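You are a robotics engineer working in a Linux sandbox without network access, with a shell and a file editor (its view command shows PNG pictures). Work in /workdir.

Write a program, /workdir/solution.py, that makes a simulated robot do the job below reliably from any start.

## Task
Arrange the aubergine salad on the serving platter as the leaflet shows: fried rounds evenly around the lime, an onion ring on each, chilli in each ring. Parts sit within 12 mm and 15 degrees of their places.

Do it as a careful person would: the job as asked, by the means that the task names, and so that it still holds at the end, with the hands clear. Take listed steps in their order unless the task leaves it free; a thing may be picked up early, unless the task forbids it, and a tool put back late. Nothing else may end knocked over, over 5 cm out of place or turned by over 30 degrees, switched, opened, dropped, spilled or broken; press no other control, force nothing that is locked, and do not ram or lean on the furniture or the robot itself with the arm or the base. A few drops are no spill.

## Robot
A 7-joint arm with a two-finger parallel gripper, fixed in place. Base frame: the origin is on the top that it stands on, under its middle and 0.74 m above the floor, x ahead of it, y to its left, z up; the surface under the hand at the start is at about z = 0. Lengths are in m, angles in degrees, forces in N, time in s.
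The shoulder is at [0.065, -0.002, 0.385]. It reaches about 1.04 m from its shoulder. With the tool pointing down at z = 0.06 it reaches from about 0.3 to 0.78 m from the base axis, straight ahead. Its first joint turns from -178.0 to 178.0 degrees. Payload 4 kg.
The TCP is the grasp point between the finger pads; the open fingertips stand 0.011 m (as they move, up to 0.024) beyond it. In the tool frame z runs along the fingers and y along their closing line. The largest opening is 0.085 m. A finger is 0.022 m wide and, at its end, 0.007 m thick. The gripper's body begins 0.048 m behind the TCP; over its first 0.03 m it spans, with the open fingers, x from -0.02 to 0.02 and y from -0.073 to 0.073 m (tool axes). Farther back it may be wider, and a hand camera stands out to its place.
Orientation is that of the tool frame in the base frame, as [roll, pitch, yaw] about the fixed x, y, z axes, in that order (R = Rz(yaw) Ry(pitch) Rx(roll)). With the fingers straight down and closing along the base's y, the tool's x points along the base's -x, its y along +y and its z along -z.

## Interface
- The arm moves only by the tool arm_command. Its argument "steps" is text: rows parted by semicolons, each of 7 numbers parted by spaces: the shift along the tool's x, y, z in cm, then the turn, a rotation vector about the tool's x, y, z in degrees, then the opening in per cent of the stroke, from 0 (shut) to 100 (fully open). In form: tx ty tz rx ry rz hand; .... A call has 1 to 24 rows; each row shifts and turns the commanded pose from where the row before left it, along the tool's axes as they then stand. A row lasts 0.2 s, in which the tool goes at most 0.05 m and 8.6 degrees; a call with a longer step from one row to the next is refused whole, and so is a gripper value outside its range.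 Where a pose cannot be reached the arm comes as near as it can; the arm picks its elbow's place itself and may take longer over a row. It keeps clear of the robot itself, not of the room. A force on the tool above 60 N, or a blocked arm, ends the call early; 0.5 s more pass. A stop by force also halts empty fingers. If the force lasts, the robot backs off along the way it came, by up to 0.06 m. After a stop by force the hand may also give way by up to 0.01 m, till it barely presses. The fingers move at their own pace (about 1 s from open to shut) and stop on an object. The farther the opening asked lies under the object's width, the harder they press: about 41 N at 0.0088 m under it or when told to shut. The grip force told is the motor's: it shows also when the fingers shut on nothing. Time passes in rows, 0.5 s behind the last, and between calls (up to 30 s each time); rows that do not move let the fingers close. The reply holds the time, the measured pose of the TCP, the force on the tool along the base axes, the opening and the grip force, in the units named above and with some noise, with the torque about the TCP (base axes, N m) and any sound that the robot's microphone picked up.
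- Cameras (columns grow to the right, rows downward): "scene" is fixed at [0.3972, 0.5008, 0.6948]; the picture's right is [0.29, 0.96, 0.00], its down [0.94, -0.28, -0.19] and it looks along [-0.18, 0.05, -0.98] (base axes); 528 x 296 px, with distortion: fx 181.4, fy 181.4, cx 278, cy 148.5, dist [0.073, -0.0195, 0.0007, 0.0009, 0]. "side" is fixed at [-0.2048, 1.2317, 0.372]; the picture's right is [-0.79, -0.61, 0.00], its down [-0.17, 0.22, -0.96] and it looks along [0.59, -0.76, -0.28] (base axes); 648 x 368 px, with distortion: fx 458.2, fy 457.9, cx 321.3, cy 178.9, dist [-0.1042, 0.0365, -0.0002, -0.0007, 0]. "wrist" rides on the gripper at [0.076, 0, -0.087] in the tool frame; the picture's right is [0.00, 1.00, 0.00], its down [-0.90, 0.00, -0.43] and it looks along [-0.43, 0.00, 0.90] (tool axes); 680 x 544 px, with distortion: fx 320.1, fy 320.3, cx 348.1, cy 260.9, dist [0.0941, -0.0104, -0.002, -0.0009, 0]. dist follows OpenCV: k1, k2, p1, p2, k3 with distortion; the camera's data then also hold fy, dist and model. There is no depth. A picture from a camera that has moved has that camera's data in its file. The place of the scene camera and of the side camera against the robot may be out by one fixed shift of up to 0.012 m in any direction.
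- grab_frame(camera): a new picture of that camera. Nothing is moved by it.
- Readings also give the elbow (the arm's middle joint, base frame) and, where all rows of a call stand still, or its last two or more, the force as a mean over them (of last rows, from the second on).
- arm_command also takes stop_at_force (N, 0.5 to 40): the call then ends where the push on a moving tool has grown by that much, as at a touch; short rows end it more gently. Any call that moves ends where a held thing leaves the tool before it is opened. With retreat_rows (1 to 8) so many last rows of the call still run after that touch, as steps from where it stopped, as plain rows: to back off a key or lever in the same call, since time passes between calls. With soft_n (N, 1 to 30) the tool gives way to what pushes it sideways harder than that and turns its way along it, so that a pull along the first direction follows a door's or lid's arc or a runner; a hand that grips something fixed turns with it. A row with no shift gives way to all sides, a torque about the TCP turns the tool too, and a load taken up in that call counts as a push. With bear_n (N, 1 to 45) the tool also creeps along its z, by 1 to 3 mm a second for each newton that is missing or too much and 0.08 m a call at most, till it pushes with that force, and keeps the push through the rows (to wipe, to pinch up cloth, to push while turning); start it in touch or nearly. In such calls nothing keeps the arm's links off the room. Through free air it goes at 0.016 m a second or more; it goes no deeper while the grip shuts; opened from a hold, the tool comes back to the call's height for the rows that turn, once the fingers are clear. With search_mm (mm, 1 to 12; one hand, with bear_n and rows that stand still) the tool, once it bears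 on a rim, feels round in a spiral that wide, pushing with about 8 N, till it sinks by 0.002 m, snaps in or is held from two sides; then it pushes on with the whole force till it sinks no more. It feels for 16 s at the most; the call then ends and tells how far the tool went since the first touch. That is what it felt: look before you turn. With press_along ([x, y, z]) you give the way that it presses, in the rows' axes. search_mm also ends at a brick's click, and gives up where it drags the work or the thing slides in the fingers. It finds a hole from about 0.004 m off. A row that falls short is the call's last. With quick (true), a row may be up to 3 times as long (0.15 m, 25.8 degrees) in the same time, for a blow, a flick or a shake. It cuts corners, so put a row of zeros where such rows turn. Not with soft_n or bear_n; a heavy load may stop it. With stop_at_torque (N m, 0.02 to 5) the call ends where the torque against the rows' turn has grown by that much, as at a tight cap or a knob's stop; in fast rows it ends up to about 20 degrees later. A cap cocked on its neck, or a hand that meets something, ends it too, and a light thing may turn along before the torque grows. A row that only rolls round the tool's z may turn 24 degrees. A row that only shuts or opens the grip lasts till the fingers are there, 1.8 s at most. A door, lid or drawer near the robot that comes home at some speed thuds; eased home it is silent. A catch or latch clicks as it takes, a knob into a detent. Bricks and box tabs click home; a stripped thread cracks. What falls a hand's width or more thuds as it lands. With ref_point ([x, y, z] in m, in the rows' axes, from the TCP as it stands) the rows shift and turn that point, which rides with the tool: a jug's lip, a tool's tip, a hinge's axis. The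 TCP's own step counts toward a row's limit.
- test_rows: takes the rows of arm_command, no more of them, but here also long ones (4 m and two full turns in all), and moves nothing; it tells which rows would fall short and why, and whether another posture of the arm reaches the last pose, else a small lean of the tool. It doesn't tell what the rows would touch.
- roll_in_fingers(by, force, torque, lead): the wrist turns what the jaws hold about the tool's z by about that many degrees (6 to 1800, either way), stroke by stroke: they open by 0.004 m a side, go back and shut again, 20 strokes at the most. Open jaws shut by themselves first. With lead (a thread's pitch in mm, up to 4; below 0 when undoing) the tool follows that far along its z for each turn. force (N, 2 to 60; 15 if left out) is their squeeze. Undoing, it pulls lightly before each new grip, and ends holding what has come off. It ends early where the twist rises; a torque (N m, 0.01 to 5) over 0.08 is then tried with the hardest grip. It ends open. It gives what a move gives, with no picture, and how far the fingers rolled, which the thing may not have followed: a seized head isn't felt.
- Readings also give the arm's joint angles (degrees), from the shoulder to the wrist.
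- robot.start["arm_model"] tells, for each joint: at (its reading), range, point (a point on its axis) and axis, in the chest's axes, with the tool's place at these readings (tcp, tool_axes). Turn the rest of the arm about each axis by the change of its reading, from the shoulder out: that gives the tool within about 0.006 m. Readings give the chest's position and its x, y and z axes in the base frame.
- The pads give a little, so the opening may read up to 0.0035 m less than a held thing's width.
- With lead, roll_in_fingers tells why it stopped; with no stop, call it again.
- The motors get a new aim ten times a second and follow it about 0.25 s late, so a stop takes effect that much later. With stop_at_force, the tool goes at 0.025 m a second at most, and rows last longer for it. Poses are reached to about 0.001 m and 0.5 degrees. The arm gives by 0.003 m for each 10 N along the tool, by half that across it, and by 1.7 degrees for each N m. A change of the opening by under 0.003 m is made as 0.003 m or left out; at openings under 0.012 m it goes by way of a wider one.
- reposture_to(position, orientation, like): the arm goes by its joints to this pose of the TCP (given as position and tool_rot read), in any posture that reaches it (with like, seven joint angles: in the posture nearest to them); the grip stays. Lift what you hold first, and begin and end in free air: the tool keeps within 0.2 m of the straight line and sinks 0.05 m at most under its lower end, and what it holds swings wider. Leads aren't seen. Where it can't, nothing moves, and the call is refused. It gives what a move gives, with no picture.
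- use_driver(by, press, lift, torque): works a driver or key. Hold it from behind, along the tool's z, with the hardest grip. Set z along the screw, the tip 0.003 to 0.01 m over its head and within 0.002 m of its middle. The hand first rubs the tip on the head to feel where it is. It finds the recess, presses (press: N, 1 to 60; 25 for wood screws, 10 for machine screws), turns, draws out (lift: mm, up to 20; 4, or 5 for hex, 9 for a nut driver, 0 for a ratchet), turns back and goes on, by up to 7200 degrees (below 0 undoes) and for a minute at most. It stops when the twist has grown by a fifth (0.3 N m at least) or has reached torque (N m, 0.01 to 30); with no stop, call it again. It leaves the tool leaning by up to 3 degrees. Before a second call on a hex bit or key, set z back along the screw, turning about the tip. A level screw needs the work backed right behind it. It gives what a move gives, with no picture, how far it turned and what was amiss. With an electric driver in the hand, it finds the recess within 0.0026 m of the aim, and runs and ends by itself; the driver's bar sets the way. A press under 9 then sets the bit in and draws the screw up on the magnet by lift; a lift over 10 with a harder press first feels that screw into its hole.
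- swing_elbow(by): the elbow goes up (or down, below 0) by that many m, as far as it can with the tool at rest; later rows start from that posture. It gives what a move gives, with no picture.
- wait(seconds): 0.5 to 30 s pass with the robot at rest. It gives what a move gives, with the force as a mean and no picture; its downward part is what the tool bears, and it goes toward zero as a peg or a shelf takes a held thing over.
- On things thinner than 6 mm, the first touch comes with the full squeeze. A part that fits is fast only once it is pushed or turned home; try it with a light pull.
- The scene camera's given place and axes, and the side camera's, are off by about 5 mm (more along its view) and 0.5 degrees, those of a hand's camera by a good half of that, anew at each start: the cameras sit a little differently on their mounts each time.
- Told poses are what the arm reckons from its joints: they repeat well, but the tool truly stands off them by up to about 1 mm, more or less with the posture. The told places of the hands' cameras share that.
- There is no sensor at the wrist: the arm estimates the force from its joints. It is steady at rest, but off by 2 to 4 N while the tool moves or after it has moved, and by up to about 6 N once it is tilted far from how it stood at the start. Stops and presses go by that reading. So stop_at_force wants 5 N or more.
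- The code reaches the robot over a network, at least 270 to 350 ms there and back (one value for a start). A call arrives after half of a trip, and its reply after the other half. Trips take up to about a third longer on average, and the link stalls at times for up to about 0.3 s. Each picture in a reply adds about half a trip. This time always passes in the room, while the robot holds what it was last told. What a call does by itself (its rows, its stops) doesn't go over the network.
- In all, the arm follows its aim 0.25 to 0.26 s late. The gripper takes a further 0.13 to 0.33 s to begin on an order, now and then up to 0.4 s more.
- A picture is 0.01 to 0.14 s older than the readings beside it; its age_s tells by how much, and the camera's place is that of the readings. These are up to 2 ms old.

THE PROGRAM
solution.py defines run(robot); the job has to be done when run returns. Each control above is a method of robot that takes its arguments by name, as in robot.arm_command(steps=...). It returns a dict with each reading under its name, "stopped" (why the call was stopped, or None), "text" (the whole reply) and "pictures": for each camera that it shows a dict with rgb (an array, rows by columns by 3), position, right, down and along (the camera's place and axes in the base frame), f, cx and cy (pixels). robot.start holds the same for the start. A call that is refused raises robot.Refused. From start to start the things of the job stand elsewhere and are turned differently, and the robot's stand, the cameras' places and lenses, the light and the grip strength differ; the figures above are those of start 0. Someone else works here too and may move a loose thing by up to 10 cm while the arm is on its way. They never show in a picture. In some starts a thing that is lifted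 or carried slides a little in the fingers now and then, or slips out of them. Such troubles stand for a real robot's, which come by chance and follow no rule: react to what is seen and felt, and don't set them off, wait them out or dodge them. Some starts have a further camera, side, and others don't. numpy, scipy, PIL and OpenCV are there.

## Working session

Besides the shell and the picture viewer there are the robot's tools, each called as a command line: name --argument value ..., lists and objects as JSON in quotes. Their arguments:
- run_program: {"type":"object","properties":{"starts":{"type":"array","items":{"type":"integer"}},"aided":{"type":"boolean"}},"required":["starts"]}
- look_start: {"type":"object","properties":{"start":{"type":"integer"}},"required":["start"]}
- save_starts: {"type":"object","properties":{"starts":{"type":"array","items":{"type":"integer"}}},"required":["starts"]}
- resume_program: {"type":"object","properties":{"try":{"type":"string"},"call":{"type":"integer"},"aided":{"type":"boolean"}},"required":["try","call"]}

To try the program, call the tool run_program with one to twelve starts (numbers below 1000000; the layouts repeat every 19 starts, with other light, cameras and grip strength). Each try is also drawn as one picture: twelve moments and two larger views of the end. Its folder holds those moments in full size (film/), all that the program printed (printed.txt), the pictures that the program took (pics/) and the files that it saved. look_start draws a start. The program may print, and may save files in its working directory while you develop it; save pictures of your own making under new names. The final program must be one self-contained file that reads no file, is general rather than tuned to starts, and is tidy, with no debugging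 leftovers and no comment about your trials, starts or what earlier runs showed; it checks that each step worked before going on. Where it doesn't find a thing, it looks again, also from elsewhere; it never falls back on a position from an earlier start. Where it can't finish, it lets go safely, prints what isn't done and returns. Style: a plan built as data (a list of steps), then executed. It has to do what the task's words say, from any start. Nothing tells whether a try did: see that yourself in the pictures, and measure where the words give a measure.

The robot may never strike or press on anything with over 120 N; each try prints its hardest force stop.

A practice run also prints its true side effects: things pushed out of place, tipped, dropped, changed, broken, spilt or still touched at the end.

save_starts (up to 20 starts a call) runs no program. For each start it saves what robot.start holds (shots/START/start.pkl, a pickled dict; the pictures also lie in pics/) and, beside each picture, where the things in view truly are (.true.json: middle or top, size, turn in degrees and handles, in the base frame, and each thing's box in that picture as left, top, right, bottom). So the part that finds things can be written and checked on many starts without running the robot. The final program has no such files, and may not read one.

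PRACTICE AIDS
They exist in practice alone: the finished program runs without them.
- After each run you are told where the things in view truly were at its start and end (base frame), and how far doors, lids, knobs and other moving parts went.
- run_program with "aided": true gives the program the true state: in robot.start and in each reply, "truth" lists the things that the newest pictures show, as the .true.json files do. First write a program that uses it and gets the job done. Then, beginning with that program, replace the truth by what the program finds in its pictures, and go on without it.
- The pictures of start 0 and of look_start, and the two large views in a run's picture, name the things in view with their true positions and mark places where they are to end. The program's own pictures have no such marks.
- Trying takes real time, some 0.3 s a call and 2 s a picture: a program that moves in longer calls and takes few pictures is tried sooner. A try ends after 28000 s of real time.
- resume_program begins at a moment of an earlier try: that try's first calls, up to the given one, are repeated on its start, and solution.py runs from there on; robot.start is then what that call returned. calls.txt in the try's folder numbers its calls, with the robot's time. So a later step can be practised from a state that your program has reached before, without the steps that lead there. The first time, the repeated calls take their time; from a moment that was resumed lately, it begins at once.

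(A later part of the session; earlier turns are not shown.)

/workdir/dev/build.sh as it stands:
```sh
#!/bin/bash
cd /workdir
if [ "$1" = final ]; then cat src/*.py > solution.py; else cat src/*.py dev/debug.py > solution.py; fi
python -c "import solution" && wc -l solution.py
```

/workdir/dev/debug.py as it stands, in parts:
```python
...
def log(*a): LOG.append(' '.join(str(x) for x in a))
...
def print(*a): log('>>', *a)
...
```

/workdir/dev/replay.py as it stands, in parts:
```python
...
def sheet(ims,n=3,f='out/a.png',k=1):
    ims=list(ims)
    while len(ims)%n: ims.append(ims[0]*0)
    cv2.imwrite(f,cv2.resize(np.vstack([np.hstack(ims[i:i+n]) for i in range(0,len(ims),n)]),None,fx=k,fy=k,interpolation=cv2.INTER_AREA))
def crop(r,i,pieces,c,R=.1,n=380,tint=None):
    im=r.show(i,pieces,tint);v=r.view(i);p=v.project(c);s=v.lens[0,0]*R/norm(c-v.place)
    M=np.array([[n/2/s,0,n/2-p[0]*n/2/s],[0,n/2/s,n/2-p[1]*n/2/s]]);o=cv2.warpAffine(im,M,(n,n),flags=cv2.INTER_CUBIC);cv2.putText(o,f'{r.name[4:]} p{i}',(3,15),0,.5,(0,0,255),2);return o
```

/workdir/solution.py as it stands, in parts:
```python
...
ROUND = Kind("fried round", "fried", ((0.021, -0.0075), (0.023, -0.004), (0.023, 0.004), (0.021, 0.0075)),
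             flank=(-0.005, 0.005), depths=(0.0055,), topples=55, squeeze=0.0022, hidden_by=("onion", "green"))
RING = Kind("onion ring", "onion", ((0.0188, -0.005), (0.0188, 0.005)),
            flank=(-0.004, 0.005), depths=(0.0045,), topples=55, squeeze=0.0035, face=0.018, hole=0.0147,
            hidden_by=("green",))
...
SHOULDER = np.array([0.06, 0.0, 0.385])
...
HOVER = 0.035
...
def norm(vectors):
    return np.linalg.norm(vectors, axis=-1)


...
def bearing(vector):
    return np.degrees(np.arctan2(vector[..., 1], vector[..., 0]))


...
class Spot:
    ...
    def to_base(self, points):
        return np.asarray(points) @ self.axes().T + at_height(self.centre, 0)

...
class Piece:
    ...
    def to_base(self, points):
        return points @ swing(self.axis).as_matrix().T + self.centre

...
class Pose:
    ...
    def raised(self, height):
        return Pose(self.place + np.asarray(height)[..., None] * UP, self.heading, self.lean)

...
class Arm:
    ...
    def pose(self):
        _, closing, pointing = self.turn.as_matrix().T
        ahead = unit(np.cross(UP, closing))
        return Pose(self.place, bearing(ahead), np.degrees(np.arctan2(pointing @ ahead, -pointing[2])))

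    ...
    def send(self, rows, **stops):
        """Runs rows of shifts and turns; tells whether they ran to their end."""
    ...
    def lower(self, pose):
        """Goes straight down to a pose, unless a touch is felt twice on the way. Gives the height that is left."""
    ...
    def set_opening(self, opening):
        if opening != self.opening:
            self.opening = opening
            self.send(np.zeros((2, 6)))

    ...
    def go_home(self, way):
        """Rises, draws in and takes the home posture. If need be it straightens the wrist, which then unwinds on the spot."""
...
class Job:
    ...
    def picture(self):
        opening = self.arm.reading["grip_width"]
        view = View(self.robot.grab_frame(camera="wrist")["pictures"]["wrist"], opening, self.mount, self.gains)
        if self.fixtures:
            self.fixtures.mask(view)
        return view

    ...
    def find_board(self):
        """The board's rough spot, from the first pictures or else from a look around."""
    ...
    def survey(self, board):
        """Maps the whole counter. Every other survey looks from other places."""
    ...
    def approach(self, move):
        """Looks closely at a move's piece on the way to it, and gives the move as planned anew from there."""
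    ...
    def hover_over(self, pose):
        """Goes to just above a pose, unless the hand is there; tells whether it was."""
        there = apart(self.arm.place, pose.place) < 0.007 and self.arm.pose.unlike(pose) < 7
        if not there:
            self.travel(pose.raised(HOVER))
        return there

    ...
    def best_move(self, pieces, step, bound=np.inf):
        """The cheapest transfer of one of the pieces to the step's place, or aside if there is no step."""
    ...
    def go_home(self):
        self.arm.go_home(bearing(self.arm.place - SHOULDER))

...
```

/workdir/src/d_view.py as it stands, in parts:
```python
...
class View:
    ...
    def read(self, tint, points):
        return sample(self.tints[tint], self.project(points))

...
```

```bash
cd /workdir && sed -n '182,198p' runs/019_start28/log.txt | cut -c1-110; sed -n 427,436p runs/019_start28/calls.txt | tr '\n' ';'; grep -A9 '^\[556' runs/019_start28/log.txt | cut -c1-90; python - <<'E'
import glob,re
n=0
for f in sorted(glob.glob('/workdir/runs/01[6-9]*/log.txt')):
    for b in re.split(r'\n(?=\[\d+ t)',open(f).read())[1:]:
        if re.match(r'[^\n]*: onion\[',b):
            n+=1
            L=[l.split() for l in b.split('\n') if 'held grip' in l or 'left the tool' in l and '!!' in l]
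            s=' '.join('STOP' if l[0]=='!!' else f'{l[2]}/{float(l[3])*1000:.1f}/{l[4]}' for l in L)
            if L and (L[0][0]=='!!' or any(l[0]!='!!' and l[2]!='34.1' for l in L)): print(f[15:25].replace('_start','-'),s[:110])
print(n)
E
```

```text
[422 t984] chilli piece at 162 degrees: onion[-10, 361, 26]t0 ASIDE cost 3.0 lean 35 tw 0 z 48.6
    lower lean 35 tw 0 z 48.6 err [0.4 0.2 0.4] F [-0.4, -0.2, 0.3]
    !! 430 arm_command stopped in row 2: the held thing left the tool; the commanded pose is now the measured 
    held grip 33.4 0.0347 4.0
    held grip 32.7 0.0333 8.7
    !! 432 arm_command stopped in row 3: the held thing left the tool; the commanded pose is now the measured 
    held grip 32.7 0.04 1.1
>> Trying again: nothing is between the fingers.
    HOME [25, 80, -6, 38, 10, 28, -5]
    u48 [145, 146] gone new onion[-10, 361, 26]t0[0.31][0.63 0.62]
[448 t1042] chilli piece at 162 degrees: onion[-10, 362, 26]t0 ASIDE cost 3.0 lean 35 tw 0 z 48.6
    lower lean 35 tw 0 z 48.6 err [ 1.4  0.6 -0.1] F [0.1, 0.1, 0.3]
    held grip 32.0 0.0328 5.1
    held grip 32.0 0.0328 5.0
    held p151 [0.   0.6  0.45] w 32.8 F 5.0
    held grip 32.0 0.0328 5.1
    held p152 [0.   0.57 0.53] w 32.8 F 5.1
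427 995.3 s grab_frame;428 1001.4 s arm_command;429 1003.9 s arm_command;430 1006.1 s arm_command;431 1007.9 s arm_command;432 1009.0 s arm_command;433 1010.3 s arm_command;434 1011.5 s arm_command;435 1012.8 s arm_command;436 1014.0 s arm_command;[556 t1295] onion ring at 162 degrees: onion[1, -61, 17]t0 direct cost 3.1 lean 35 tw 0 z 
    u65 [187, 188] gone chilli[62, -136, 6]t0 new chilli[57, -133, 19]t0[0.15][0.75]
    lower lean 35 tw 0 z 39.6 err [ 0.3 -0.3  0.4] F [0.0, 0.1, 2.3]
    !! 567 arm_command stopped in row 2: the held thing left the tool; the commanded pose 
    held grip 31.3 0.0333 7.0
    held grip 30.6 0.0325 11.0
    held grip 30.6 0.0325 6.9
    held p189 [0.   0.59 0.74] w 32.5 F 6.9
    held grip 30.6 0.0325 6.3
    held p190 [0.   0.61 0.24] w 32.5 F 6.3
16-12 STOP
16-4/ STOP
16-4/ STOP
16-8/ STOP
17-20 34.1/35.2/1.5 33.4/34.8/2.6 32.7/34.8/3.4 32.0/34.5/5.6 STOP
17-20 34.1/34.8/1.3 33.4/34.5/1.2
17-26 34.1/36.4/3.9 33.4/36.0/6.3
17-26 34.1/36.0/3.9 33.4/35.7/5.5
17-26 34.1/35.7/3.0 33.4/35.3/6.0
17-30 34.1/35.6/4.2 33.4/35.1/8.3
18-20 34.1/34.8/0.7 30.6/30.4/1.0
18-20 34.1/36.0/3.5 33.4/35.6/4.8
18-20 34.1/36.0/3.3 33.4/36.0/5.7
18-23 34.1/36.0/4.4 33.4/35.6/6.7
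18-23 34.1/35.6/3.0 33.4/35.2/6.9
18-23 34.1/35.6/3.7 33.4/35.2/7.3
18-23 34.1/35.6/3.9 33.4/35.6/3.7 32.7/35.2/7.1
18-23 34.1/35.6/3.1 33.4/35.2/6.7
18-29 34.1/36.0/4.1 33.4/35.7/7.7
18-29 34.1/34.8/1.5 33.4/34.8/2.4 32.7/34.5/4.4 32.0/34.5/5.5
18-30 34.1/35.6/4.0 33.4/35.6/5.5
18-30 34.1/35.6/3.2 33.4/35.1/8.6
18-30 34.1/35.6/4.5 33.4/35.1/8.6
18-30 34.1/35.6/4.5 33.4/35.1/7.9
18-35 32.0/33.3/3.7 31.3/33.3/3.7 30.6/32.8/6.0
19-27 34.1/36.5/4.0 33.4/36.1/5.5 33.4/36.1/5.7 33.4/36.1/5.8 33.4/36.1/5.8 33.4/36.1/5.4
19-27 34.1/36.1/3.5 33.4/36.1/4.1 32.7/36.1/5.4 32.7/36.1/5.7 32.7/36.1/5.2
19-27 34.1/36.5/3.6 33.4/36.1/5.3 33.4/36.1/5.4
19-27 34.1/36.5/4.0 33.4/36.5/6.1 33.4/36.5/5.8 33.4/36.5/6.0
19-28 STOP 34.1/35.6/5.7 33.4/34.7/10.3 33.4/34.7/10.6
19-28 STOP 33.4/34.7/4.0 32.7/33.3/8.7 STOP 32.7/40.0/1.1
19-28 32.0/32.8/5.1 32.0/32.8/5.0 32.0/32.8/5.1
19-28 STOP 31.3/33.3/7.0 30.6/32.5/11.0 30.6/32.5/6.9 30.6/32.5/6.3
19-31 31.3/32.3/4.2 30.6/32.0/5.8 30.6/32.0/6.4 STOP
19-32 34.1/35.9/4.6 34.1/35.9/4.4 33.4/35.5/5.6 33.4/35.5/5.9
19-32 34.1/35.5/2.6 33.4/35.5/5.2 33.4/35.5/5.2 33.4/35.5/5.5
19-34 34.1/36.0/4.1 33.4/35.6/6.6 33.4/35.6/6.8 33.4/35.6/6.8
19-34 34.1/36.4/5.1 34.1/36.4/4.5 33.4/36.0/7.2 33.4/36.0/7.2
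19-34 32.0/31.6/1.0 31.3/31.6/1.0 30.6/31.6/1.1
19-34 34.1/36.0/4.4 33.4/36.0/4.6 33.4/36.0/3.7 32.7/35.6/6.4 32.7/35.6/7.1
19-34 34.1/36.4/4.2 33.4/36.0/7.3 33.4/36.0/7.4 33.4/36.0/6.7
19-34 34.1/36.4/4.5 33.4/36.0/6.7 33.4/36.0/6.6 33.4/36.0/7.5
19-34 34.1/36.0/4.7 34.1/36.0/4.5 33.4/36.0/5.3 33.4/36.0/5.2
328
```

```bash
cd /workdir && cat - <<'E' | dev/t.sh
r=Run('019_start28');F=r.fix(r.upd[45]);ims=[]
c=F.board.to_base([-.010,.361,.026])
for i in (142,144,145,146,150): ims.append(crop(r,i,[],c,.04,240))
for i in (151,189):
    s=r.snaps[i]['reading'];ims.append(crop(r,i,[],np.array(s['position'])+Rotation.from_euler('xyz',s['tool_rot'],degrees=True).apply([0,0,.02]),.04,240))
for i in (154,187): ims.append(crop(r,i,[],F.board.to_base([.001,-.061,.017]),.04,240))
ims.append(crop(r,len(r.snaps)-1,[],c,.04,240))
sheet(ims,5)
E
cat > dev/squeeze.py <<'E'

def _run(robot):
    job = Job(robot); board = job.find_board(); job.arm.go_home(bearing(board.centre - SHOULDER)); job.survey(board); arm = job.arm
    for ring, top in zip([p for p in job.pieces if p.kind is RING], (7, 10, 13, 18, 28)):
        move = job.approach(job.best_move([ring], None)); job.hover_over(move.pose); arm.set_opening(move.opening); arm.lower(move.pose)
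        for rep in range(2):
            out = []
            for o in np.arange(.0365, .02, -.0007):
                arm.set_opening(o); st = arm.reading['stopped']; arm.send(np.zeros((3, 6)))
                out.append(f"{'!' if st else ''}{o * 1000:.1f}/{arm.reading['grip_width'] * 1000:.1f}/{arm.reading['finger_force']}")
                if arm.reading['finger_force'] > (5 if rep else top): break
            _print(top, *out); arm.set_opening(move.opening); job.picture()
        arm.move(move.pose.raised(HOVER))
    job.go_home()
E
dev/build.sh && cat dev/squeeze.py >> solution.py
```

```text
1766 solution.py
```

View /workdir/out/a.png

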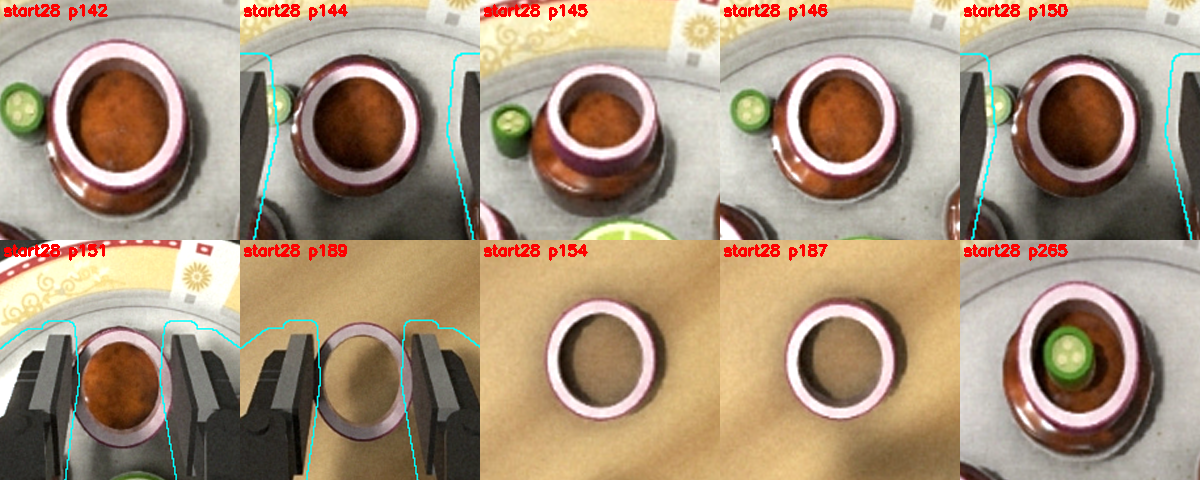

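run_program --starts '[28]' --aided true

```text
start 28: the program ran to its end; ended at 429 s after 258 calls; force stops 0; side effects: onion ring broken; onion ring broken; onion ring broken; picture: runs/020_start28/film.png
truly, at the start (base frame, m): serving platter middle [0.796, 0.358, 0.011], turned -125.0 degrees; lime half middle [0.6, -0.015, 0.023], turned -45.0 degrees; fried aubergine round middle [0.591, 0.273, 0.019], turned -45.0 degrees; red onion ring middle [0.453, 0.041, 0.005], turned -56.0 degrees; green chilli piece middle [0.412, 0.067, 0.011], turned 98.0 degrees; fried aubergine round middle [0.682, -0.002, 0.015], turned -110.0 degrees; red onion ring middle [0.446, 0.355, 0.005], turned -163.0 degrees; green chilli piece middle [0.542, -0.005, 0.019], turned 55.0 degrees; fried aubergine round middle [0.661, -0.081, 0.007], turned 43.0 degrees; red onion ring middle [0.712, 0.182, 0.017], turned -15.0 degrees; green chilli piece middle [0.611, 0.222, 0.019], turned 75.0 degrees; fried aubergine round middle [0.641, 0.12, 0.019], turned -136.0 degrees; red onion ring middle [0.525, 0.474, 0.005], turned 21.0 degrees; green chilli piece middle [0.381, 0.22, 0.007], turned 50.0 degrees; fried aubergine round middle [0.502, 0.103, 0.019], turned -132.0 degrees; red onion ring middle [0.578, 0.073, 0.017], turned -89.0 degrees
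truly, at the end (base frame, m): serving platter middle [0.796, 0.358, 0.011], turned -125.0 degrees; lime half middle [0.6, -0.015, 0.023], turned -45.0 degrees; fried aubergine round middle [0.591, 0.273, 0.019], turned -45.0 degrees; red onion ring middle [0.453, 0.04, 0.005], turned -56.0 degrees; green chilli piece middle [0.412, 0.067, 0.011], turned 98.0 degrees; fried aubergine round middle [0.682, -0.003, 0.015], turned -110.0 degrees; red onion ring middle [0.447, 0.355, 0.005], turned -164.0 degrees; green chilli piece middle [0.542, -0.005, 0.019], turned 55.0 degrees; fried aubergine round middle [0.661, -0.081, 0.007], turned 43.0 degrees; red onion ring middle [0.713, 0.181, 0.017], turned -19.0 degrees; green chilli piece middle [0.611, 0.222, 0.019], turned 75.0 degrees; fried aubergine round middle [0.641, 0.12, 0.019], turned -136.0 degrees; red onion ring middle [0.525, 0.473, 0.005], turned 19.0 degrees; green chilli piece middle [0.381, 0.22, 0.007], turned 50.0 degrees; fried aubergine round middle [0.502, 0.103, 0.019], turned -132.0 degrees; red onion ring middle [0.578, 0.072, 0.017], turned -90.0 degrees
7 36.5/36.4/0.0 35.8/36.4/0.1 35.1/36.4/0.1 34.4/35.3/6.9 33.7/35.3/7.0 33.0/34.7/10.6
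7 36.5/36.4/0.0 35.8/36.4/0.4 !35.1/35.6/0.2 34.4/35.6/0.1 33.7/35.6/0.0 33.0/33.9/6.1
10 !36.5/36.7/0.0 35.8/36.7/0.1 35.1/36.7/0.1 34.4/35.3/5.8 33.7/35.3/5.6 33.0/34.7/10.2
10 36.5/36.4/0.1 35.8/36.4/0.1 !35.1/35.6/2.4 34.4/35.6/2.7 !33.7/35.3/6.2
13 36.5/37.2/2.6 !35.8/40.9/1.0 !35.1/35.6/2.3 !34.4/35.3/3.1 33.7/34.4/3.7 !33.0/33.9/4.0 32.3/33.6/7.0 31.6/33.6/7.8 30.9/33.3/11.6 30.2/32.8/16.1
13 36.5/36.1/0.1 35.8/36.1/0.0 35.1/36.1/0.1 34.4/36.1/0.0 33.7/33.9/3.2 33.0/33.9/3.3 !32.3/41.7/0.7 31.6/33.3/6.4
18 36.5/37.2/0.0 !35.8/36.4/1.7 !35.1/36.1/4.0 !34.4/35.3/3.7 !33.7/34.7/5.5 !33.0/42.8/0.8 !32.3/33.6/4.9 31.6/33.3/7.3 30.9/32.8/10.9 30.2/32.8/10.9 29.5/32.5/15.8 28.8/32.5/16.0 28.1/32.5/21.0
18 36.5/36.4/0.1 35.8/36.4/0.0 35.1/36.4/0.0 34.4/33.9/1.8 33.7/33.9/1.7 33.0/33.9/2.1 !32.3/38.9/1.0 !31.6/34.4/1.0 30.9/31.9/5.6
28 !36.5/36.7/0.1 35.8/36.7/0.0 35.1/36.7/0.1 34.4/35.3/3.8 33.7/35.3/3.4 33.0/33.9/3.7 !32.3/32.8/1.3 !31.6/32.5/3.4 30.9/31.9/7.0 30.2/31.9/6.3 29.5/31.6/10.4 28.8/31.6/12.5 28.1/31.1/16.3 27.4/31.1/20.3 26.7/31.1/20.7 26.0/30.8/25.7 25.3/30.8/25.9 24.6/30.8/26.8 23.9/30.5/33.7
28 36.5/36.4/0.1 35.8/36.4/0.0 35.1/36.4/0.1 34.4/36.4/0.1 33.7/33.3/0.0 33.0/33.3/0.1 32.3/33.3/0.0 31.6/33.3/0.0 30.9/31.6/5.4
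END robot time 429.2 cpu 27 pics 29
```

```bash
cd /workdir && cat > dev/squeeze.py <<'E'

def _run(robot):
    job = Job(robot); board = job.find_board(); job.arm.go_home(bearing(board.centre - SHOULDER)); job.survey(board); arm = job.arm
    for n, ring in enumerate([p for p in job.pieces if p.kind is RING and p.tilt < 5]):
        try: move = job.approach(job.best_move([ring], None))
        except Snag: continue
        job.hover_over(move.pose); arm.set_opening(move.opening); arm.lower(move.pose); out = []
        for o in (.036, .0353, .0346, .0339, .0332, .0325, .0353):
            out.append(f'| {o * 1000:.1f}:')
            for rep in range(3):
                if n % 2: arm.set_opening(o + .0045)
                arm.set_opening(o); st = '!' if arm.reading['stopped'] else ''; arm.send(np.zeros((3, 6))); st += '?' if arm.reading['stopped'] else ''
                out.append(f"{st}{arm.reading['grip_width'] * 1000:.1f}/{arm.reading['finger_force']}")
                arm.set_opening(move.opening)
        log('SQ', 'two' if n % 2 else 'one', *out)
        arm.move(move.pose.raised(HOVER))
    job.go_home()
E
dev/build.sh && cat dev/squeeze.py >> solution.py
```

```text
1766 solution.py
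```

run_program --starts '[28,34,4]' --aided true

```text
start 28: the program ran to its end; ended at 708 s after 414 calls; force stops 0; side effects: onion ring broken; onion ring broken; onion ring broken; onion ring broken; picture: runs/021_start28/film.png
truly, at the start (base frame, m): serving platter middle [0.796, 0.358, 0.011], turned -125.0 degrees; lime half middle [0.6, -0.015, 0.023], turned -45.0 degrees; fried aubergine round middle [0.591, 0.273, 0.019], turned -45.0 degrees; red onion ring middle [0.453, 0.041, 0.005], turned -56.0 degrees; green chilli piece middle [0.412, 0.067, 0.011], turned 98.0 degrees; fried aubergine round middle [0.682, -0.002, 0.015], turned -110.0 degrees; red onion ring middle [0.446, 0.355, 0.005], turned -163.0 degrees; green chilli piece middle [0.542, -0.005, 0.019], turned 55.0 degrees; fried aubergine round middle [0.661, -0.081, 0.007], turned 43.0 degrees; red onion ring middle [0.712, 0.182, 0.017], turned -15.0 degrees; green chilli piece middle [0.611, 0.222, 0.019], turned 75.0 degrees; fried aubergine round middle [0.641, 0.12, 0.019], turned -136.0 degrees; red onion ring middle [0.525, 0.474, 0.005], turned 21.0 degrees; green chilli piece middle [0.381, 0.22, 0.007], turned 50.0 degrees; fried aubergine round middle [0.502, 0.103, 0.019], turned -132.0 degrees; red onion ring middle [0.578, 0.073, 0.017], turned -89.0 degrees
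truly, at the end (base frame, m): serving platter middle [0.796, 0.358, 0.011], turned -125.0 degrees; lime half middle [0.6, -0.015, 0.023], turned -45.0 degrees; fried aubergine round middle [0.591, 0.273, 0.019], turned -45.0 degrees; red onion ring middle [0.453, 0.04, 0.005], turned -57.0 degrees; green chilli piece middle [0.412, 0.067, 0.011], turned 98.0 degrees; fried aubergine round middle [0.682, -0.003, 0.015], turned -109.0 degrees; red onion ring middle [0.447, 0.356, 0.005], turned -168.0 degrees; green chilli piece middle [0.542, -0.005, 0.019], turned 55.0 degrees; fried aubergine round middle [0.661, -0.081, 0.007], turned 43.0 degrees; red onion ring middle [0.713, 0.182, 0.017], turned -20.0 degrees; green chilli piece middle [0.611, 0.222, 0.019], turned 75.0 degrees; fried aubergine round middle [0.641, 0.12, 0.019], turned -136.0 degrees; red onion ring middle [0.525, 0.474, 0.005], turned 18.0 degrees; green chilli piece middle [0.381, 0.22, 0.007], turned 50.0 degrees; fried aubergine round middle [0.502, 0.103, 0.019], turned -132.0 degrees; red onion ring middle [0.578, 0.072, 0.017], turned -91.0 degrees
END robot time 708.0 cpu 26 pics 19

start 34: the program ran to its end; ended at 431 s after 247 calls; force stops 0; side effects: none; picture: runs/021_start34/film.png
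truly, at the start (base frame, m): serving platter middle [0.733, 0.361, 0.011], turned -130.0 degrees; lime half middle [0.662, -0.051, 0.011], turned 91.0 degrees; fried aubergine round middle [0.234, 0.15, 0.007], turned 176.0 degrees; red onion ring middle [0.696, 0.138, 0.017], turned -98.0 degrees; green chilli piece middle [0.739, 0.097, 0.019], turned -43.0 degrees; fried aubergine round middle [0.452, 0.258, 0.007], turned 49.0 degrees; red onion ring middle [0.56, 0.246, 0.017], turned 128.0 degrees; green chilli piece middle [0.588, -0.034, 0.019], turned 113.0 degrees; fried aubergine round middle [0.591, -0.126, 0.007], turned -170.0 degrees; red onion ring middle [0.553, 0.045, 0.017], turned -51.0 degrees; green chilli piece middle [0.436, 0.048, 0.019], turned -64.0 degrees; fried aubergine round middle [0.505, 0.308, 0.007], turned -41.0 degrees; red onion ring middle [0.348, 0.153, 0.005], turned -1.0 degrees; green chilli piece middle [0.557, -0.067, 0.019], turned -152.0 degrees; fried aubergine round middle [0.479, 0.174, 0.019], turned -105.0 degrees; red onion ring middle [0.643, 0.029, 0.017], turned -95.0 degrees
truly, at the end (base frame, m): serving platter middle [0.733, 0.361, 0.011], turned -130.0 degrees; lime half middle [0.662, -0.051, 0.011], turned 91.0 degrees; fried aubergine round middle [0.234, 0.15, 0.007], turned 176.0 degrees; red onion ring middle [0.696, 0.138, 0.017], turned -98.0 degrees; green chilli piece middle [0.739, 0.097, 0.019], turned -43.0 degrees; fried aubergine round middle [0.452, 0.258, 0.007], turned 49.0 degrees; red onion ring middle [0.56, 0.246, 0.017], turned 133.0 degrees; green chilli piece middle [0.588, -0.034, 0.019], turned 113.0 degrees; fried aubergine round middle [0.591, -0.126, 0.007], turned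 -170.0 degrees; red onion ring middle [0.553, 0.045, 0.017], turned -51.0 degrees; green chilli piece middle [0.436, 0.048, 0.019], turned -64.0 degrees; fried aubergine round middle [0.505, 0.308, 0.007], turned -41.0 degrees; red onion ring middle [0.348, 0.153, 0.005], turned -6.0 degrees; green chilli piece middle [0.557, -0.067, 0.019], turned -152.0 degrees; fried aubergine round middle [0.479, 0.174, 0.019], turned -105.0 degrees; red onion ring middle [0.644, 0.028, 0.017], turned -98.0 degrees
Traceback (most recent call last):
  File "solution.py", line 1761, in run
    try: _run(Spy(robot))
         ~~~~^^^^^^^^^^^^
  File "solution.py", line 1771, in _run
    try: move = job.approach(job END robot time 431.2 cpu 20 pics 14

start 4: the program ran to its end; ended at 686 s after 408 calls; force stops 0; side effects: none; picture: runs/021_start4/film.png
truly, at the start (base frame, m): serving platter middle [0.769, 0.28, 0.011], turned -136.0 degrees; lime half middle [0.672, 0.134, 0.023], turned -35.0 degrees; fried aubergine round middle [0.556, 0.23, 0.019], turned -44.0 degrees; red onion ring middle [0.304, 0.179, 0.005], turned -23.0 degrees; green chilli piece middle [0.639, -0.052, 0.007], turned -134.0 degrees; fried aubergine round middle [0.596, 0.177, 0.019], turned 137.0 degrees; red onion ring middle [0.413, 0.286, 0.005], turned -156.0 degrees; green chilli piece middle [0.441, 0.092, 0.019], turned 147.0 degrees; fried aubergine round middle [0.718, 0.084, 0.019], turned -22.0 degrees; red onion ring middle [0.706, -0.111, 0.005], turned -14.0 degrees; green chilli piece middle [0.621, -0.112, 0.007], turned -38.0 degrees; fried aubergine round middle [0.498, 0.193, 0.019], turned -22.0 degrees; red onion ring middle [0.418, 0.004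, 0.005], turned 158.0 degrees; green chilli piece middle [0.648, 0.038, 0.019], turned -45.0 degrees; fried aubergine round middle [0.533, 0.33, 0.007], turned 66.0 degrees; red onion ring middle [0.532, 0.102, 0.017], turned 82.0 degrees
truly, at the end (base frame, m): serving platter middle [0.769, 0.28, 0.011], turned -136.0 degrees; lime half middle [0.672, 0.134, 0.023], turned -35.0 degrees; fried aubergine round middle [0.556, 0.23, 0.019], turned -44.0 degrees; red onion ring middle [0.304, 0.178, 0.005], turned -26.0 degrees; green chilli piece middle [0.639, -0.052, 0.007], turned -134.0 degrees; fried aubergine round middle [0.596, 0.177, 0.019], turned 137.0 degrees; red onion ring middle [0.414, 0.286, 0.005], turned -154.0 degrees; green chilli piece middle [0.441, 0.092, 0.019], turned 147.0 degrees; fried aubergine round middle [0.718, 0.084, 0.019], turned -22.0 degrees; red onion ring middle [0.707, -0.112, 0.005], turned -10.0 degrees; green chilli piece middle [0.621, -0.112, 0.007], turned -38.0 degrees; fried aubergine round middle [0.498, 0.193, 0.019], turned -22.0 degrees; red onion ring middle [0.418, 0.004, 0.005], turned 162.0 degrees; green chilli piece middle [0.648, 0.038, 0.019], turned -45.0 degrees; fried aubergine round middle [0.533, 0.33, 0.007], turned 66.0 degrees; red onion ring middle [0.533, 0.102, 0.017], turned 84.0 degrees
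END robot time 686.1 cpu 24 pics 18
```

```bash
cd /workdir && for s in 28 34 4; do echo $s; grep -h '^SQ' runs/021_start$s/log.txt | sed -E 's/SQ //; s/\| //g; s/([ !?])3([0-9]\.[0-9]\/)/\1\2/g'; done
```

```text
28
one 36.0: 6.4/0.8 6.4/0.2 6.4/0.1 35.3: 6.1/1.0 5.6/2.9 6.1/1.7 34.6: !4.4/0.3 4.4/0.2 4.4/0.1 33.9: 4.4/0.0 4.4/0.2 4.4/0.0 33.2: 3.9/2.0 3.9/1.5 3.6/1.7 32.5: 3.6/3.2 3.3/4.2 3.3/4.4 35.3: 5.3/0.1 5.3/0.1 5.3/0.1
two 36.0: 7.2/3.9 7.2/4.3 7.2/4.5 35.3: 6.7/7.6 6.7/5.5 ?8.9/0.4 34.6: 5.3/1.4 5.6/1.0 5.3/2.7 33.9: 4.7/3.2 4.7/3.9 4.7/3.7 33.2: !3.9/2.9 3.9/1.6 3.6/2.7 32.5: 3.6/3.7 3.6/3.3 3.6/3.6 35.3: 5.3/0.1 5.3/0.0 5.3/0.1
one 36.0: 7.2/3.8 7.2/3.7 7.2/4.0 35.3: 6.7/7.1 6.7/5.7 6.7/4.8 34.6: 6.4/6.5 6.4/9.0 6.4/6.1 33.9: 6.1/9.5 6.1/9.4 6.1/8.9 33.2: 5.6/12.2 6.1/12.4 6.1/12.1 32.5: 5.6/16.0 5.6/15.4 5.6/14.8 35.3: !6.1/1.0 5.6/1.9 5.6/0.9
two 36.0: 6.4/3.0 6.7/2.0 6.7/2.9 35.3: 6.4/3.2 6.4/3.1 6.4/4.1 34.6: 5.6/6.4 6.1/5.4 6.1/4.9 33.9: 5.6/6.6 5.6/4.8 ?4.4/1.4 33.2: 4.4/2.9 3.9/3.1 !3.9/1.3 32.5: 3.3/7.4 !3.3/1.9 2.8/3.1 35.3: 6.1/0.1 6.1/0.1 5.6/0.0
one 36.0: 7.2/4.0 7.2/4.2 7.2/4.7 35.3: !?5.6/0.0 5.6/0.1 5.6/0.1 34.6: 5.3/1.2 5.6/0.7 5.3/2.4 33.9: 4.7/3.1 4.7/3.7 4.7/3.9 33.2: !3.6/1.8 3.6/0.7 3.9/0.7 32.5: 3.6/2.1 3.3/3.4 3.6/1.6 35.3: 5.3/0.0 5.3/0.1 5.3/0.0
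34
one 36.0: 7.2/2.3 7.2/2.4 7.2/2.6 35.3: 6.8/4.4 7.2/4.0 6.8/4.3 34.6: 6.8/4.2 6.8/5.2 6.8/5.0 33.9: 6.4/6.6 6.8/5.8 6.8/5.4 33.2: 6.4/7.4 6.4/8.0 6.4/8.1 32.5: 6.0/10.3 6.0/8.8 6.0/8.4 35.3: 6.8/2.7 6.8/3.0 6.8/2.3
two 36.0: 6.8/3.1 6.8/2.7 6.8/2.9 35.3: 6.8/2.5 6.8/2.8 6.8/2.5 34.6: 6.4/4.4 6.4/5.0 6.8/3.3 33.9: 6.4/5.6 6.4/4.9 6.4/5.3 33.2: 6.0/7.5 6.0/6.1 6.0/7.2 32.5: 5.6/7.5 5.6/7.7 5.6/8.5 35.3: 6.4/3.1 6.4/2.9 6.0/2.5
one 36.0: 6.8/2.3 6.8/2.4 6.8/2.7 35.3: 6.8/2.6 6.8/2.3 6.8/2.9 34.6: 6.4/4.3 6.4/5.4 6.4/3.5 33.9: 6.4/4.7 6.4/5.0 6.0/5.1 33.2: 6.0/7.4 6.0/5.5 6.0/5.2 32.5: 5.6/6.9 5.6/7.7 5.6/7.7 35.3: 6.0/2.9 6.0/2.6 6.0/2.5
4
one 36.0: !6.7/0.9 6.7/1.0 6.4/1.4 35.3: ?44.5/0.8 6.1/1.5 6.1/2.2 34.6: ?5.6/3.2 5.6/2.8 5.6/2.6 33.9: 5.3/5.9 5.3/3.8 5.3/2.7 33.2: 4.7/4.9 4.7/6.0 4.7/3.4 32.5: 4.4/6.8 4.4/5.1 4.4/4.9 35.3: 5.6/0.8 5.6/0.0 5.6/0.0
two 36.0: !7.2/4.8 7.2/2.8 7.5/3.3 35.3: 7.2/4.4 7.2/5.1 6.7/6.0 34.6: 6.7/6.8 6.7/7.8 6.7/7.3 33.9: 6.4/9.4 6.4/8.5 6.4/9.8 33.2: 6.4/10.8 6.4/9.4 6.4/10.2 32.5: 6.1/13.0 6.1/11.1 6.1/12.0 35.3: 6.7/5.4 7.2/4.6 6.7/4.8
one 36.0: 6.7/0.7 6.4/1.4 6.7/0.4 35.3: !6.1/1.4 6.1/1.2 5.6/2.2 34.6: 5.6/2.5 5.6/2.4 5.6/2.5 33.9: ?5.3/2.1 ?8.4/1.2 4.7/2.4 33.2: !4.4/3.2 4.4/3.0 4.4/2.9 32.5: 3.9/4.6 3.9/5.5 3.9/5.9 35.3: 5.6/0.0 5.6/0.1 5.6/0.0
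two 36.0: 7.2/4.9 7.5/3.3 7.5/3.2 35.3: 7.2/4.3 7.2/5.3 7.2/5.7 34.6: 6.7/6.5 6.7/6.6 6.7/7.4 33.9: 6.4/10.4 6.4/9.2 6.4/10.2 33.2: 6.4/12.6 6.4/10.4 6.4/11.5 32.5: 6.4/12.0 6.4/12.0 6.4/14.0 35.3: 7.2/5.3 6.7/7.0 6.7/6.5
one 36.0: 6.7/1.7 6.7/1.4 7.2/0.6 35.3: 6.4/3.4 6.4/2.8 6.4/3.2 34.6: 6.1/4.2 ?6.1/3.1 5.6/5.1 33.9: 5.6/5.3 5.6/5.0 5.3/6.2 33.2: 5.6/5.7 5.6/5.9 5.6/5.3 32.5: 5.3/8.0 4.7/8.8 4.7/9.9 35.3: 6.1/1.6 6.1/2.6 6.1/2.3
```

```bash
cd /workdir && python - <<'E'
import glob,re
for f in sorted(glob.glob('/workdir/runs/01[7-9]*/log.txt')):
    out=[];n=0
    for b in re.split(r'\n(?=\[\d+ t)',open(f).read())[1:]:
        m=re.match(r'[^\n]*: (\w+)\[[^]]*\]t(\d+)',b)
        if not m or m[2]!='0' : continue
        n+=1
        L=[l.split() for l in b.split('>>')[0].split('\n') if 'held grip' in l or 'left the tool' in l and '!!' in l or 'lower' in l]
        s=' '.join('STOP'+l[6][:-1] if l[0]=='!!' else f'L{l[2]}' if l[0]=='lower' else f'{l[2]}/{float(l[3])*1000:.1f}/{l[4]}' for l in L)
        s=re.sub(r'( L-?\d+).*',r'\1',s)
        if m[1]!='onion' and (re.search(r'STOP[123]\b(?! L)',s) or any(l[0]=='held' and float(l[4])>17 for l in L)): out.append(m[1][:2]+' '+s[:90])
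    if out:print(f[15:25].replace('_start','-'),n,' ;; '.join(out))
E
```

```text
17-19 67 fr L15 43.8/44.1/20.8 STOP1 L20
17-21 12 fr L20 43.8/44.0/19.3 STOP1 L25
17-22 6 fr L0 STOP2 43.8/44.9/1.0 43.1/44.9/5.1 L5
17-29 14 fr L25 43.8/43.5/25.5 STOP1 L25
17-30 61 fr L40 STOP2 43.8/48.9/1.1 43.1/44.7/6.5 L40
18-20 44 fr L35 43.8/43.9/18.0 STOP1 L40
18-21 22 fr L15 43.8/44.0/19.0 STOP1 L20 ;; fr L45 43.8/44.0/19.5 STOP1 L10
18-22 18 fr L0 STOP2 43.8/53.1/0.9 43.1/44.9/5.5 L5
19-25 24 fr L20 STOP2 43.1/45.1/9.2 43.1/45.1/9.1 43.1/44.8/8.6 L25
19-28 28 fr L20 STOP2 43.8/52.1/1.5 43.1/44.8/10.5 43.1/44.8/9.8 43.1/44.8/9.2 L25 ;; fr L20 STOP2 43.1/44.8/9.7 43.1/44.8/9.7 43.1/44.8/9.4 L25 ;; fr L15 43.8/43.7/31.4 STOP1 43.8/45.1/6.4 43.1/44.8/7.0 43.1/44.8/6.5 L15
19-31 21 fr L35 STOP2 43.8/45.2/4.5 43.1/44.6/1.2 42.4/44.6/10.2 42.4/44.6/10.5 42.4/44.6/10.1 L35 ;; fr L25 STOP2 43.8/48.8/1.5 43.1/44.9/6.8 43.1/44.9/6.6 43.1/44.9/6.3 ;; fr L30 STOP2 43.1/45.2/9.8 43.1/45.2/9.5 43.1/44.9/9.7 L30 ;; fr L30 43.8/45.2/11.1 STOP1 ;; fr L30 STOP2 43.8/47.2/1.0 43.1/44.9/8.8 43.1/44.9/6.3 ;; fr L20 STOP2 43.8/47.2/1.0 43.1/45.2/9.6 43.1/45.2/9.7 43.1/45.2/10.1 L15
19-33 31 fr L30 STOP2 43.8/45.1/4.1 43.1/45.1/6.0 43.1/45.1/6.0 43.1/44.9/5.5 L35 ;; fr L30 43.8/44.4/31.8 STOP2 43.8/45.6/3.9 43.1/45.1/8.4 ;; fr L40 STOP2 43.8/47.3/1.5 43.1/44.9/4.0 42.4/44.4/8.9 42.4/44.4/9.0 42.4/44.4/8.8 L40 ;; fr L40 STOP2 43.8/45.1/0.7 43.1/44.9/4.4 42.4/44.4/9.6 42.4/44.4/8.8 42.4/44.4/8.9 L40 ;; fr L25 STOP2 43.8/52.0/0.8 43.1/44.9/4.3 42.4/44.4/8.8 42.4/44.4/8.6 42.4/44.4/8.5 L20 ;; fr L20 STOP2 43.8/45.1/2.6 43.1/44.9/6.1 43.1/44.9/5.5 43.1/44.9/5.6 L25
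19-34 33 fr L0 43.8/43.9/23.0 STOP1 43.8/45.2/3.2 43.1/45.2/5.4 43.1/45.2/5.2 L0
19-37 21 fr L30 43.8/45.2/17.0 STOP1 43.8/44.0/35.4 43.1/45.5/5.6 43.1/45.5/4.7 L35 ;; fr L15 STOP2 43.8/48.0/1.3 43.1/44.7/6.6 43.1/44.7/6.8 43.1/44.7/6.6 L20
```

```bash
cd /workdir && cat > dev/squeeze.py <<'E'

def _run(robot):
    job = Job(robot); board = job.find_board(); job.arm.go_home(bearing(board.centre - SHOULDER)); job.survey(board); arm = job.arm
    todo = [p for p in job.pieces if p.kind is RING and p.tilt < 5] + [p for p in job.pieces if p.kind is ROUND and p.tilt < 5][:3]
    for n, ring in enumerate(todo):
        try: move = job.approach(job.best_move([min(job.pieces, key=lambda p: norm(p.centre - ring.centre))], None))
        except Snag: continue
        job.hover_over(move.pose); arm.set_opening(move.opening); arm.lower(move.pose); out = []; last = 0
        series = [42.] * 14 if ring.kind is ROUND else [32.6] * 12 + ([31, 32.6, 30, 32.6, 29, 32.6, 27.5, 32.6, 25, 32.6] if n == 1 else [])
        for o in series:
            if o != last: out.append(f'| {o}:')
            arm.set_opening(o / 1000); st = '!' if arm.reading['stopped'] else ''; arm.send(np.zeros((3, 6))); st += '?' if arm.reading['stopped'] else ''
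            out.append(f"{st}{arm.reading['grip_width'] * 1000:.1f}/{arm.reading['finger_force']:.0f}"); last = o
            arm.set_opening(move.opening)
        log('SQ', *out)
        arm.move(move.pose.raised(HOVER))
    job.go_home()
E
dev/build.sh && cat dev/squeeze.py >> solution.py
```

```text
1766 solution.py
```

run_program --starts '[28,31,4]' --aided true

```text
start 28: the program ran to its end; ended at 751 s after 410 calls; force stops 0; side effects: onion ring broken; picture: runs/022_start28/film.png
truly, at the start (base frame, m): serving platter middle [0.796, 0.358, 0.011], turned -125.0 degrees; lime half middle [0.6, -0.015, 0.023], turned -45.0 degrees; fried aubergine round middle [0.591, 0.273, 0.019], turned -45.0 degrees; red onion ring middle [0.453, 0.041, 0.005], turned -56.0 degrees; green chilli piece middle [0.412, 0.067, 0.011], turned 98.0 degrees; fried aubergine round middle [0.682, -0.002, 0.015], turned -110.0 degrees; red onion ring middle [0.446, 0.355, 0.005], turned -163.0 degrees; green chilli piece middle [0.542, -0.005, 0.019], turned 55.0 degrees; fried aubergine round middle [0.661, -0.081, 0.007], turned 43.0 degrees; red onion ring middle [0.712, 0.182, 0.017], turned -15.0 degrees; green chilli piece middle [0.611, 0.222, 0.019], turned 75.0 degrees; fried aubergine round middle [0.641, 0.12, 0.019], turned -136.0 degrees; red onion ring middle [0.525, 0.474, 0.005], turned 21.0 degrees; green chilli piece middle [0.381, 0.22, 0.007], turned 50.0 degrees; fried aubergine round middle [0.502, 0.103, 0.019], turned -132.0 degrees; red onion ring middle [0.578, 0.073, 0.017], turned -89.0 degrees
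truly, at the end (base frame, m): serving platter middle [0.796, 0.358, 0.011], turned -125.0 degrees; lime half middle [0.6, -0.015, 0.023], turned -45.0 degrees; fried aubergine round middle [0.593, 0.273, 0.019], turned -45.0 degrees; red onion ring middle [0.453, 0.041, 0.005], turned -56.0 degrees; green chilli piece middle [0.412, 0.067, 0.011], turned 98.0 degrees; fried aubergine round middle [0.683, -0.004, 0.014], turned -109.0 degrees; red onion ring middle [0.447, 0.355, 0.005], turned -166.0 degrees; green chilli piece middle [0.542, -0.005, 0.019], turned 55.0 degrees; fried aubergine round middle [0.661, -0.081, 0.007], turned 43.0 degrees; red onion ring middle [0.712, 0.182, 0.017], turned -20.0 degrees; green chilli piece middle [0.611, 0.222, 0.019], turned 75.0 degrees; fried aubergine round middle [0.642, 0.119, 0.019], turned -135.0 degrees; red onion ring middle [0.526, 0.474, 0.005], turned 17.0 degrees; green chilli piece middle [0.381, 0.22, 0.007], turned 50.0 degrees; fried aubergine round middle [0.502, 0.103, 0.019], turned -132.0 degrees; red onion ring middle [0.578, 0.071, 0.017], turned -100.0 degrees
END robot time 750.8 cpu 30 pics 25

start 31: the program ran to its end; ended at 626 s after 326 calls; force stops 0; side effects: onion ring broken; picture: runs/022_start31/film.png
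truly, at the start (base frame, m): serving platter middle [0.808, 0.365, 0.011], turned 137.0 degrees; lime half middle [0.6, -0.015, 0.023], turned -45.0 degrees; fried aubergine round middle [0.591, 0.273, 0.019], turned -45.0 degrees; red onion ring middle [0.456, 0.063, 0.012], turned 27.0 degrees; green chilli piece middle [0.554, 0.07, 0.019], turned 59.0 degrees; fried aubergine round middle [0.641, 0.224, 0.019], turned 26.0 degrees; red onion ring middle [0.643, 0.048, 0.017], turned 157.0 degrees; green chilli piece middle [0.515, 0.118, 0.019], turned 90.0 degrees; fried aubergine round middle [0.731, 0.132, 0.019], turned -22.0 degrees; red onion ring middle [0.619, 0.142, 0.017], turned -160.0 degrees; green chilli piece middle [0.563, 0.106, 0.019], turned -20.0 degrees; fried aubergine round middle [0.716, -0.036, 0.007], turned 153.0 degrees; red onion ring middle [0.395, 0.352, 0.005], turned -90.0 degrees; green chilli piece middle [0.509, 0.342, 0.007], turned -76.0 degrees; fried aubergine round middle [0.544, 0.226, 0.019], turned -121.0 degrees; red onion ring middle [0.576, 0.383, 0.005], turned -177.0 degrees
truly, at the end (base frame, m): serving platter middle [0.808, 0.365, 0.011], turned 137.0 degrees; lime half middle [0.6, -0.015, 0.023], turned -45.0 degrees; fried aubergine round middle [0.592, 0.274, 0.019], turned -45.0 degrees; red onion ring middle [0.455, 0.062, 0.012], turned 27.0 degrees; green chilli piece middle [0.554, 0.07, 0.019], turned 59.0 degrees; fried aubergine round middle [0.641, 0.224, 0.019], turned 26.0 degrees; red onion ring middle [0.644, 0.049, 0.017], turned 149.0 degrees; green chilli piece middle [0.515, 0.118, 0.019], turned 90.0 degrees; fried aubergine round middle [0.732, 0.132, 0.019], turned -22.0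 degrees; red onion ring middle [0.53, 0.166, 0.017], turned -152.0 degrees; green chilli piece middle [0.563, 0.106, 0.019], turned -20.0 degrees; fried aubergine round middle [0.718, -0.035, 0.007], turned 153.0 degrees; red onion ring middle [0.396, 0.352, 0.005], turned -98.0 degrees; green chilli piece middle [0.509, 0.342, 0.007], turned -76.0 degrees; fried aubergine round middle [0.544, 0.227, 0.019], turned -121.0 degrees; red onion ring middle [0.577, 0.385, 0.005], turned -179.0 degrees
END robot time 625.5 cpu 30 pics 22

start 4: the program ran to its end; ended at 728 s after 406 calls; force stops 0; side effects: none; picture: runs/022_start4/film.png
truly, at the start (base frame, m): serving platter middle [0.769, 0.28, 0.011], turned -136.0 degrees; lime half middle [0.672, 0.134, 0.023], turned -35.0 degrees; fried aubergine round middle [0.556, 0.23, 0.019], turned -44.0 degrees; red onion ring middle [0.304, 0.179, 0.005], turned -23.0 degrees; green chilli piece middle [0.639, -0.052, 0.007], turned -134.0 degrees; fried aubergine round middle [0.596, 0.177, 0.019], turned 137.0 degrees; red onion ring middle [0.413, 0.286, 0.005], turned -156.0 degrees; green chilli piece middle [0.441, 0.092, 0.019], turned 147.0 degrees; fried aubergine round middle [0.718, 0.084, 0.019], turned -22.0 degrees; red onion ring middle [0.706, -0.111, 0.005], turned -14.0 degrees; green chilli piece middle [0.621, -0.112, 0.007], turned -38.0 degrees; fried aubergine round middle [0.498, 0.193, 0.019], turned -22.0 degrees; red onion ring middle [0.418, 0.004, 0.005], turned 158.0 degrees; green chilli piece middle [0.648, 0.038, 0.019], turned -45.0 degrees; fried aubergine round middle [0.533, 0.33, 0.007], turned 66.0 degrees; red onion ring middle [0.532, 0.102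, 0.017], turned 82.0 degrees
truly, at the end (base frame, m): serving platter middle [0.769, 0.28, 0.011], turned -136.0 degrees; lime half middle [0.672, 0.134, 0.023], turned -35.0 degrees; fried aubergine round middle [0.556, 0.23, 0.019], turned -45.0 degrees; red onion ring middle [0.304, 0.178, 0.005], turned -27.0 degrees; green chilli piece middle [0.639, -0.052, 0.007], turned -134.0 degrees; fried aubergine round middle [0.597, 0.176, 0.019], turned 137.0 degrees; red onion ring middle [0.414, 0.285, 0.005], turned -155.0 degrees; green chilli piece middle [0.441, 0.092, 0.019], turned 147.0 degrees; fried aubergine round middle [0.718, 0.084, 0.019], turned -22.0 degrees; red onion ring middle [0.708, -0.111, 0.005], turned -10.0 degrees; green chilli piece middle [0.621, -0.112, 0.007], turned -38.0 degrees; fried aubergine round middle [0.498, 0.193, 0.019], turned -22.0 degrees; red onion ring middle [0.418, 0.003, 0.005], turned 163.0 degrees; green chilli piece middle [0.648, 0.038, 0.019], turned -45.0 degrees; fried aubergine round middle [0.534, 0.329, 0.007], turned 66.0 degrees; red onion ring middle [0.533, 0.101, 0.017], turned 84.0 degrees
END robot time 728.1 cpu 30 pics 24
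```

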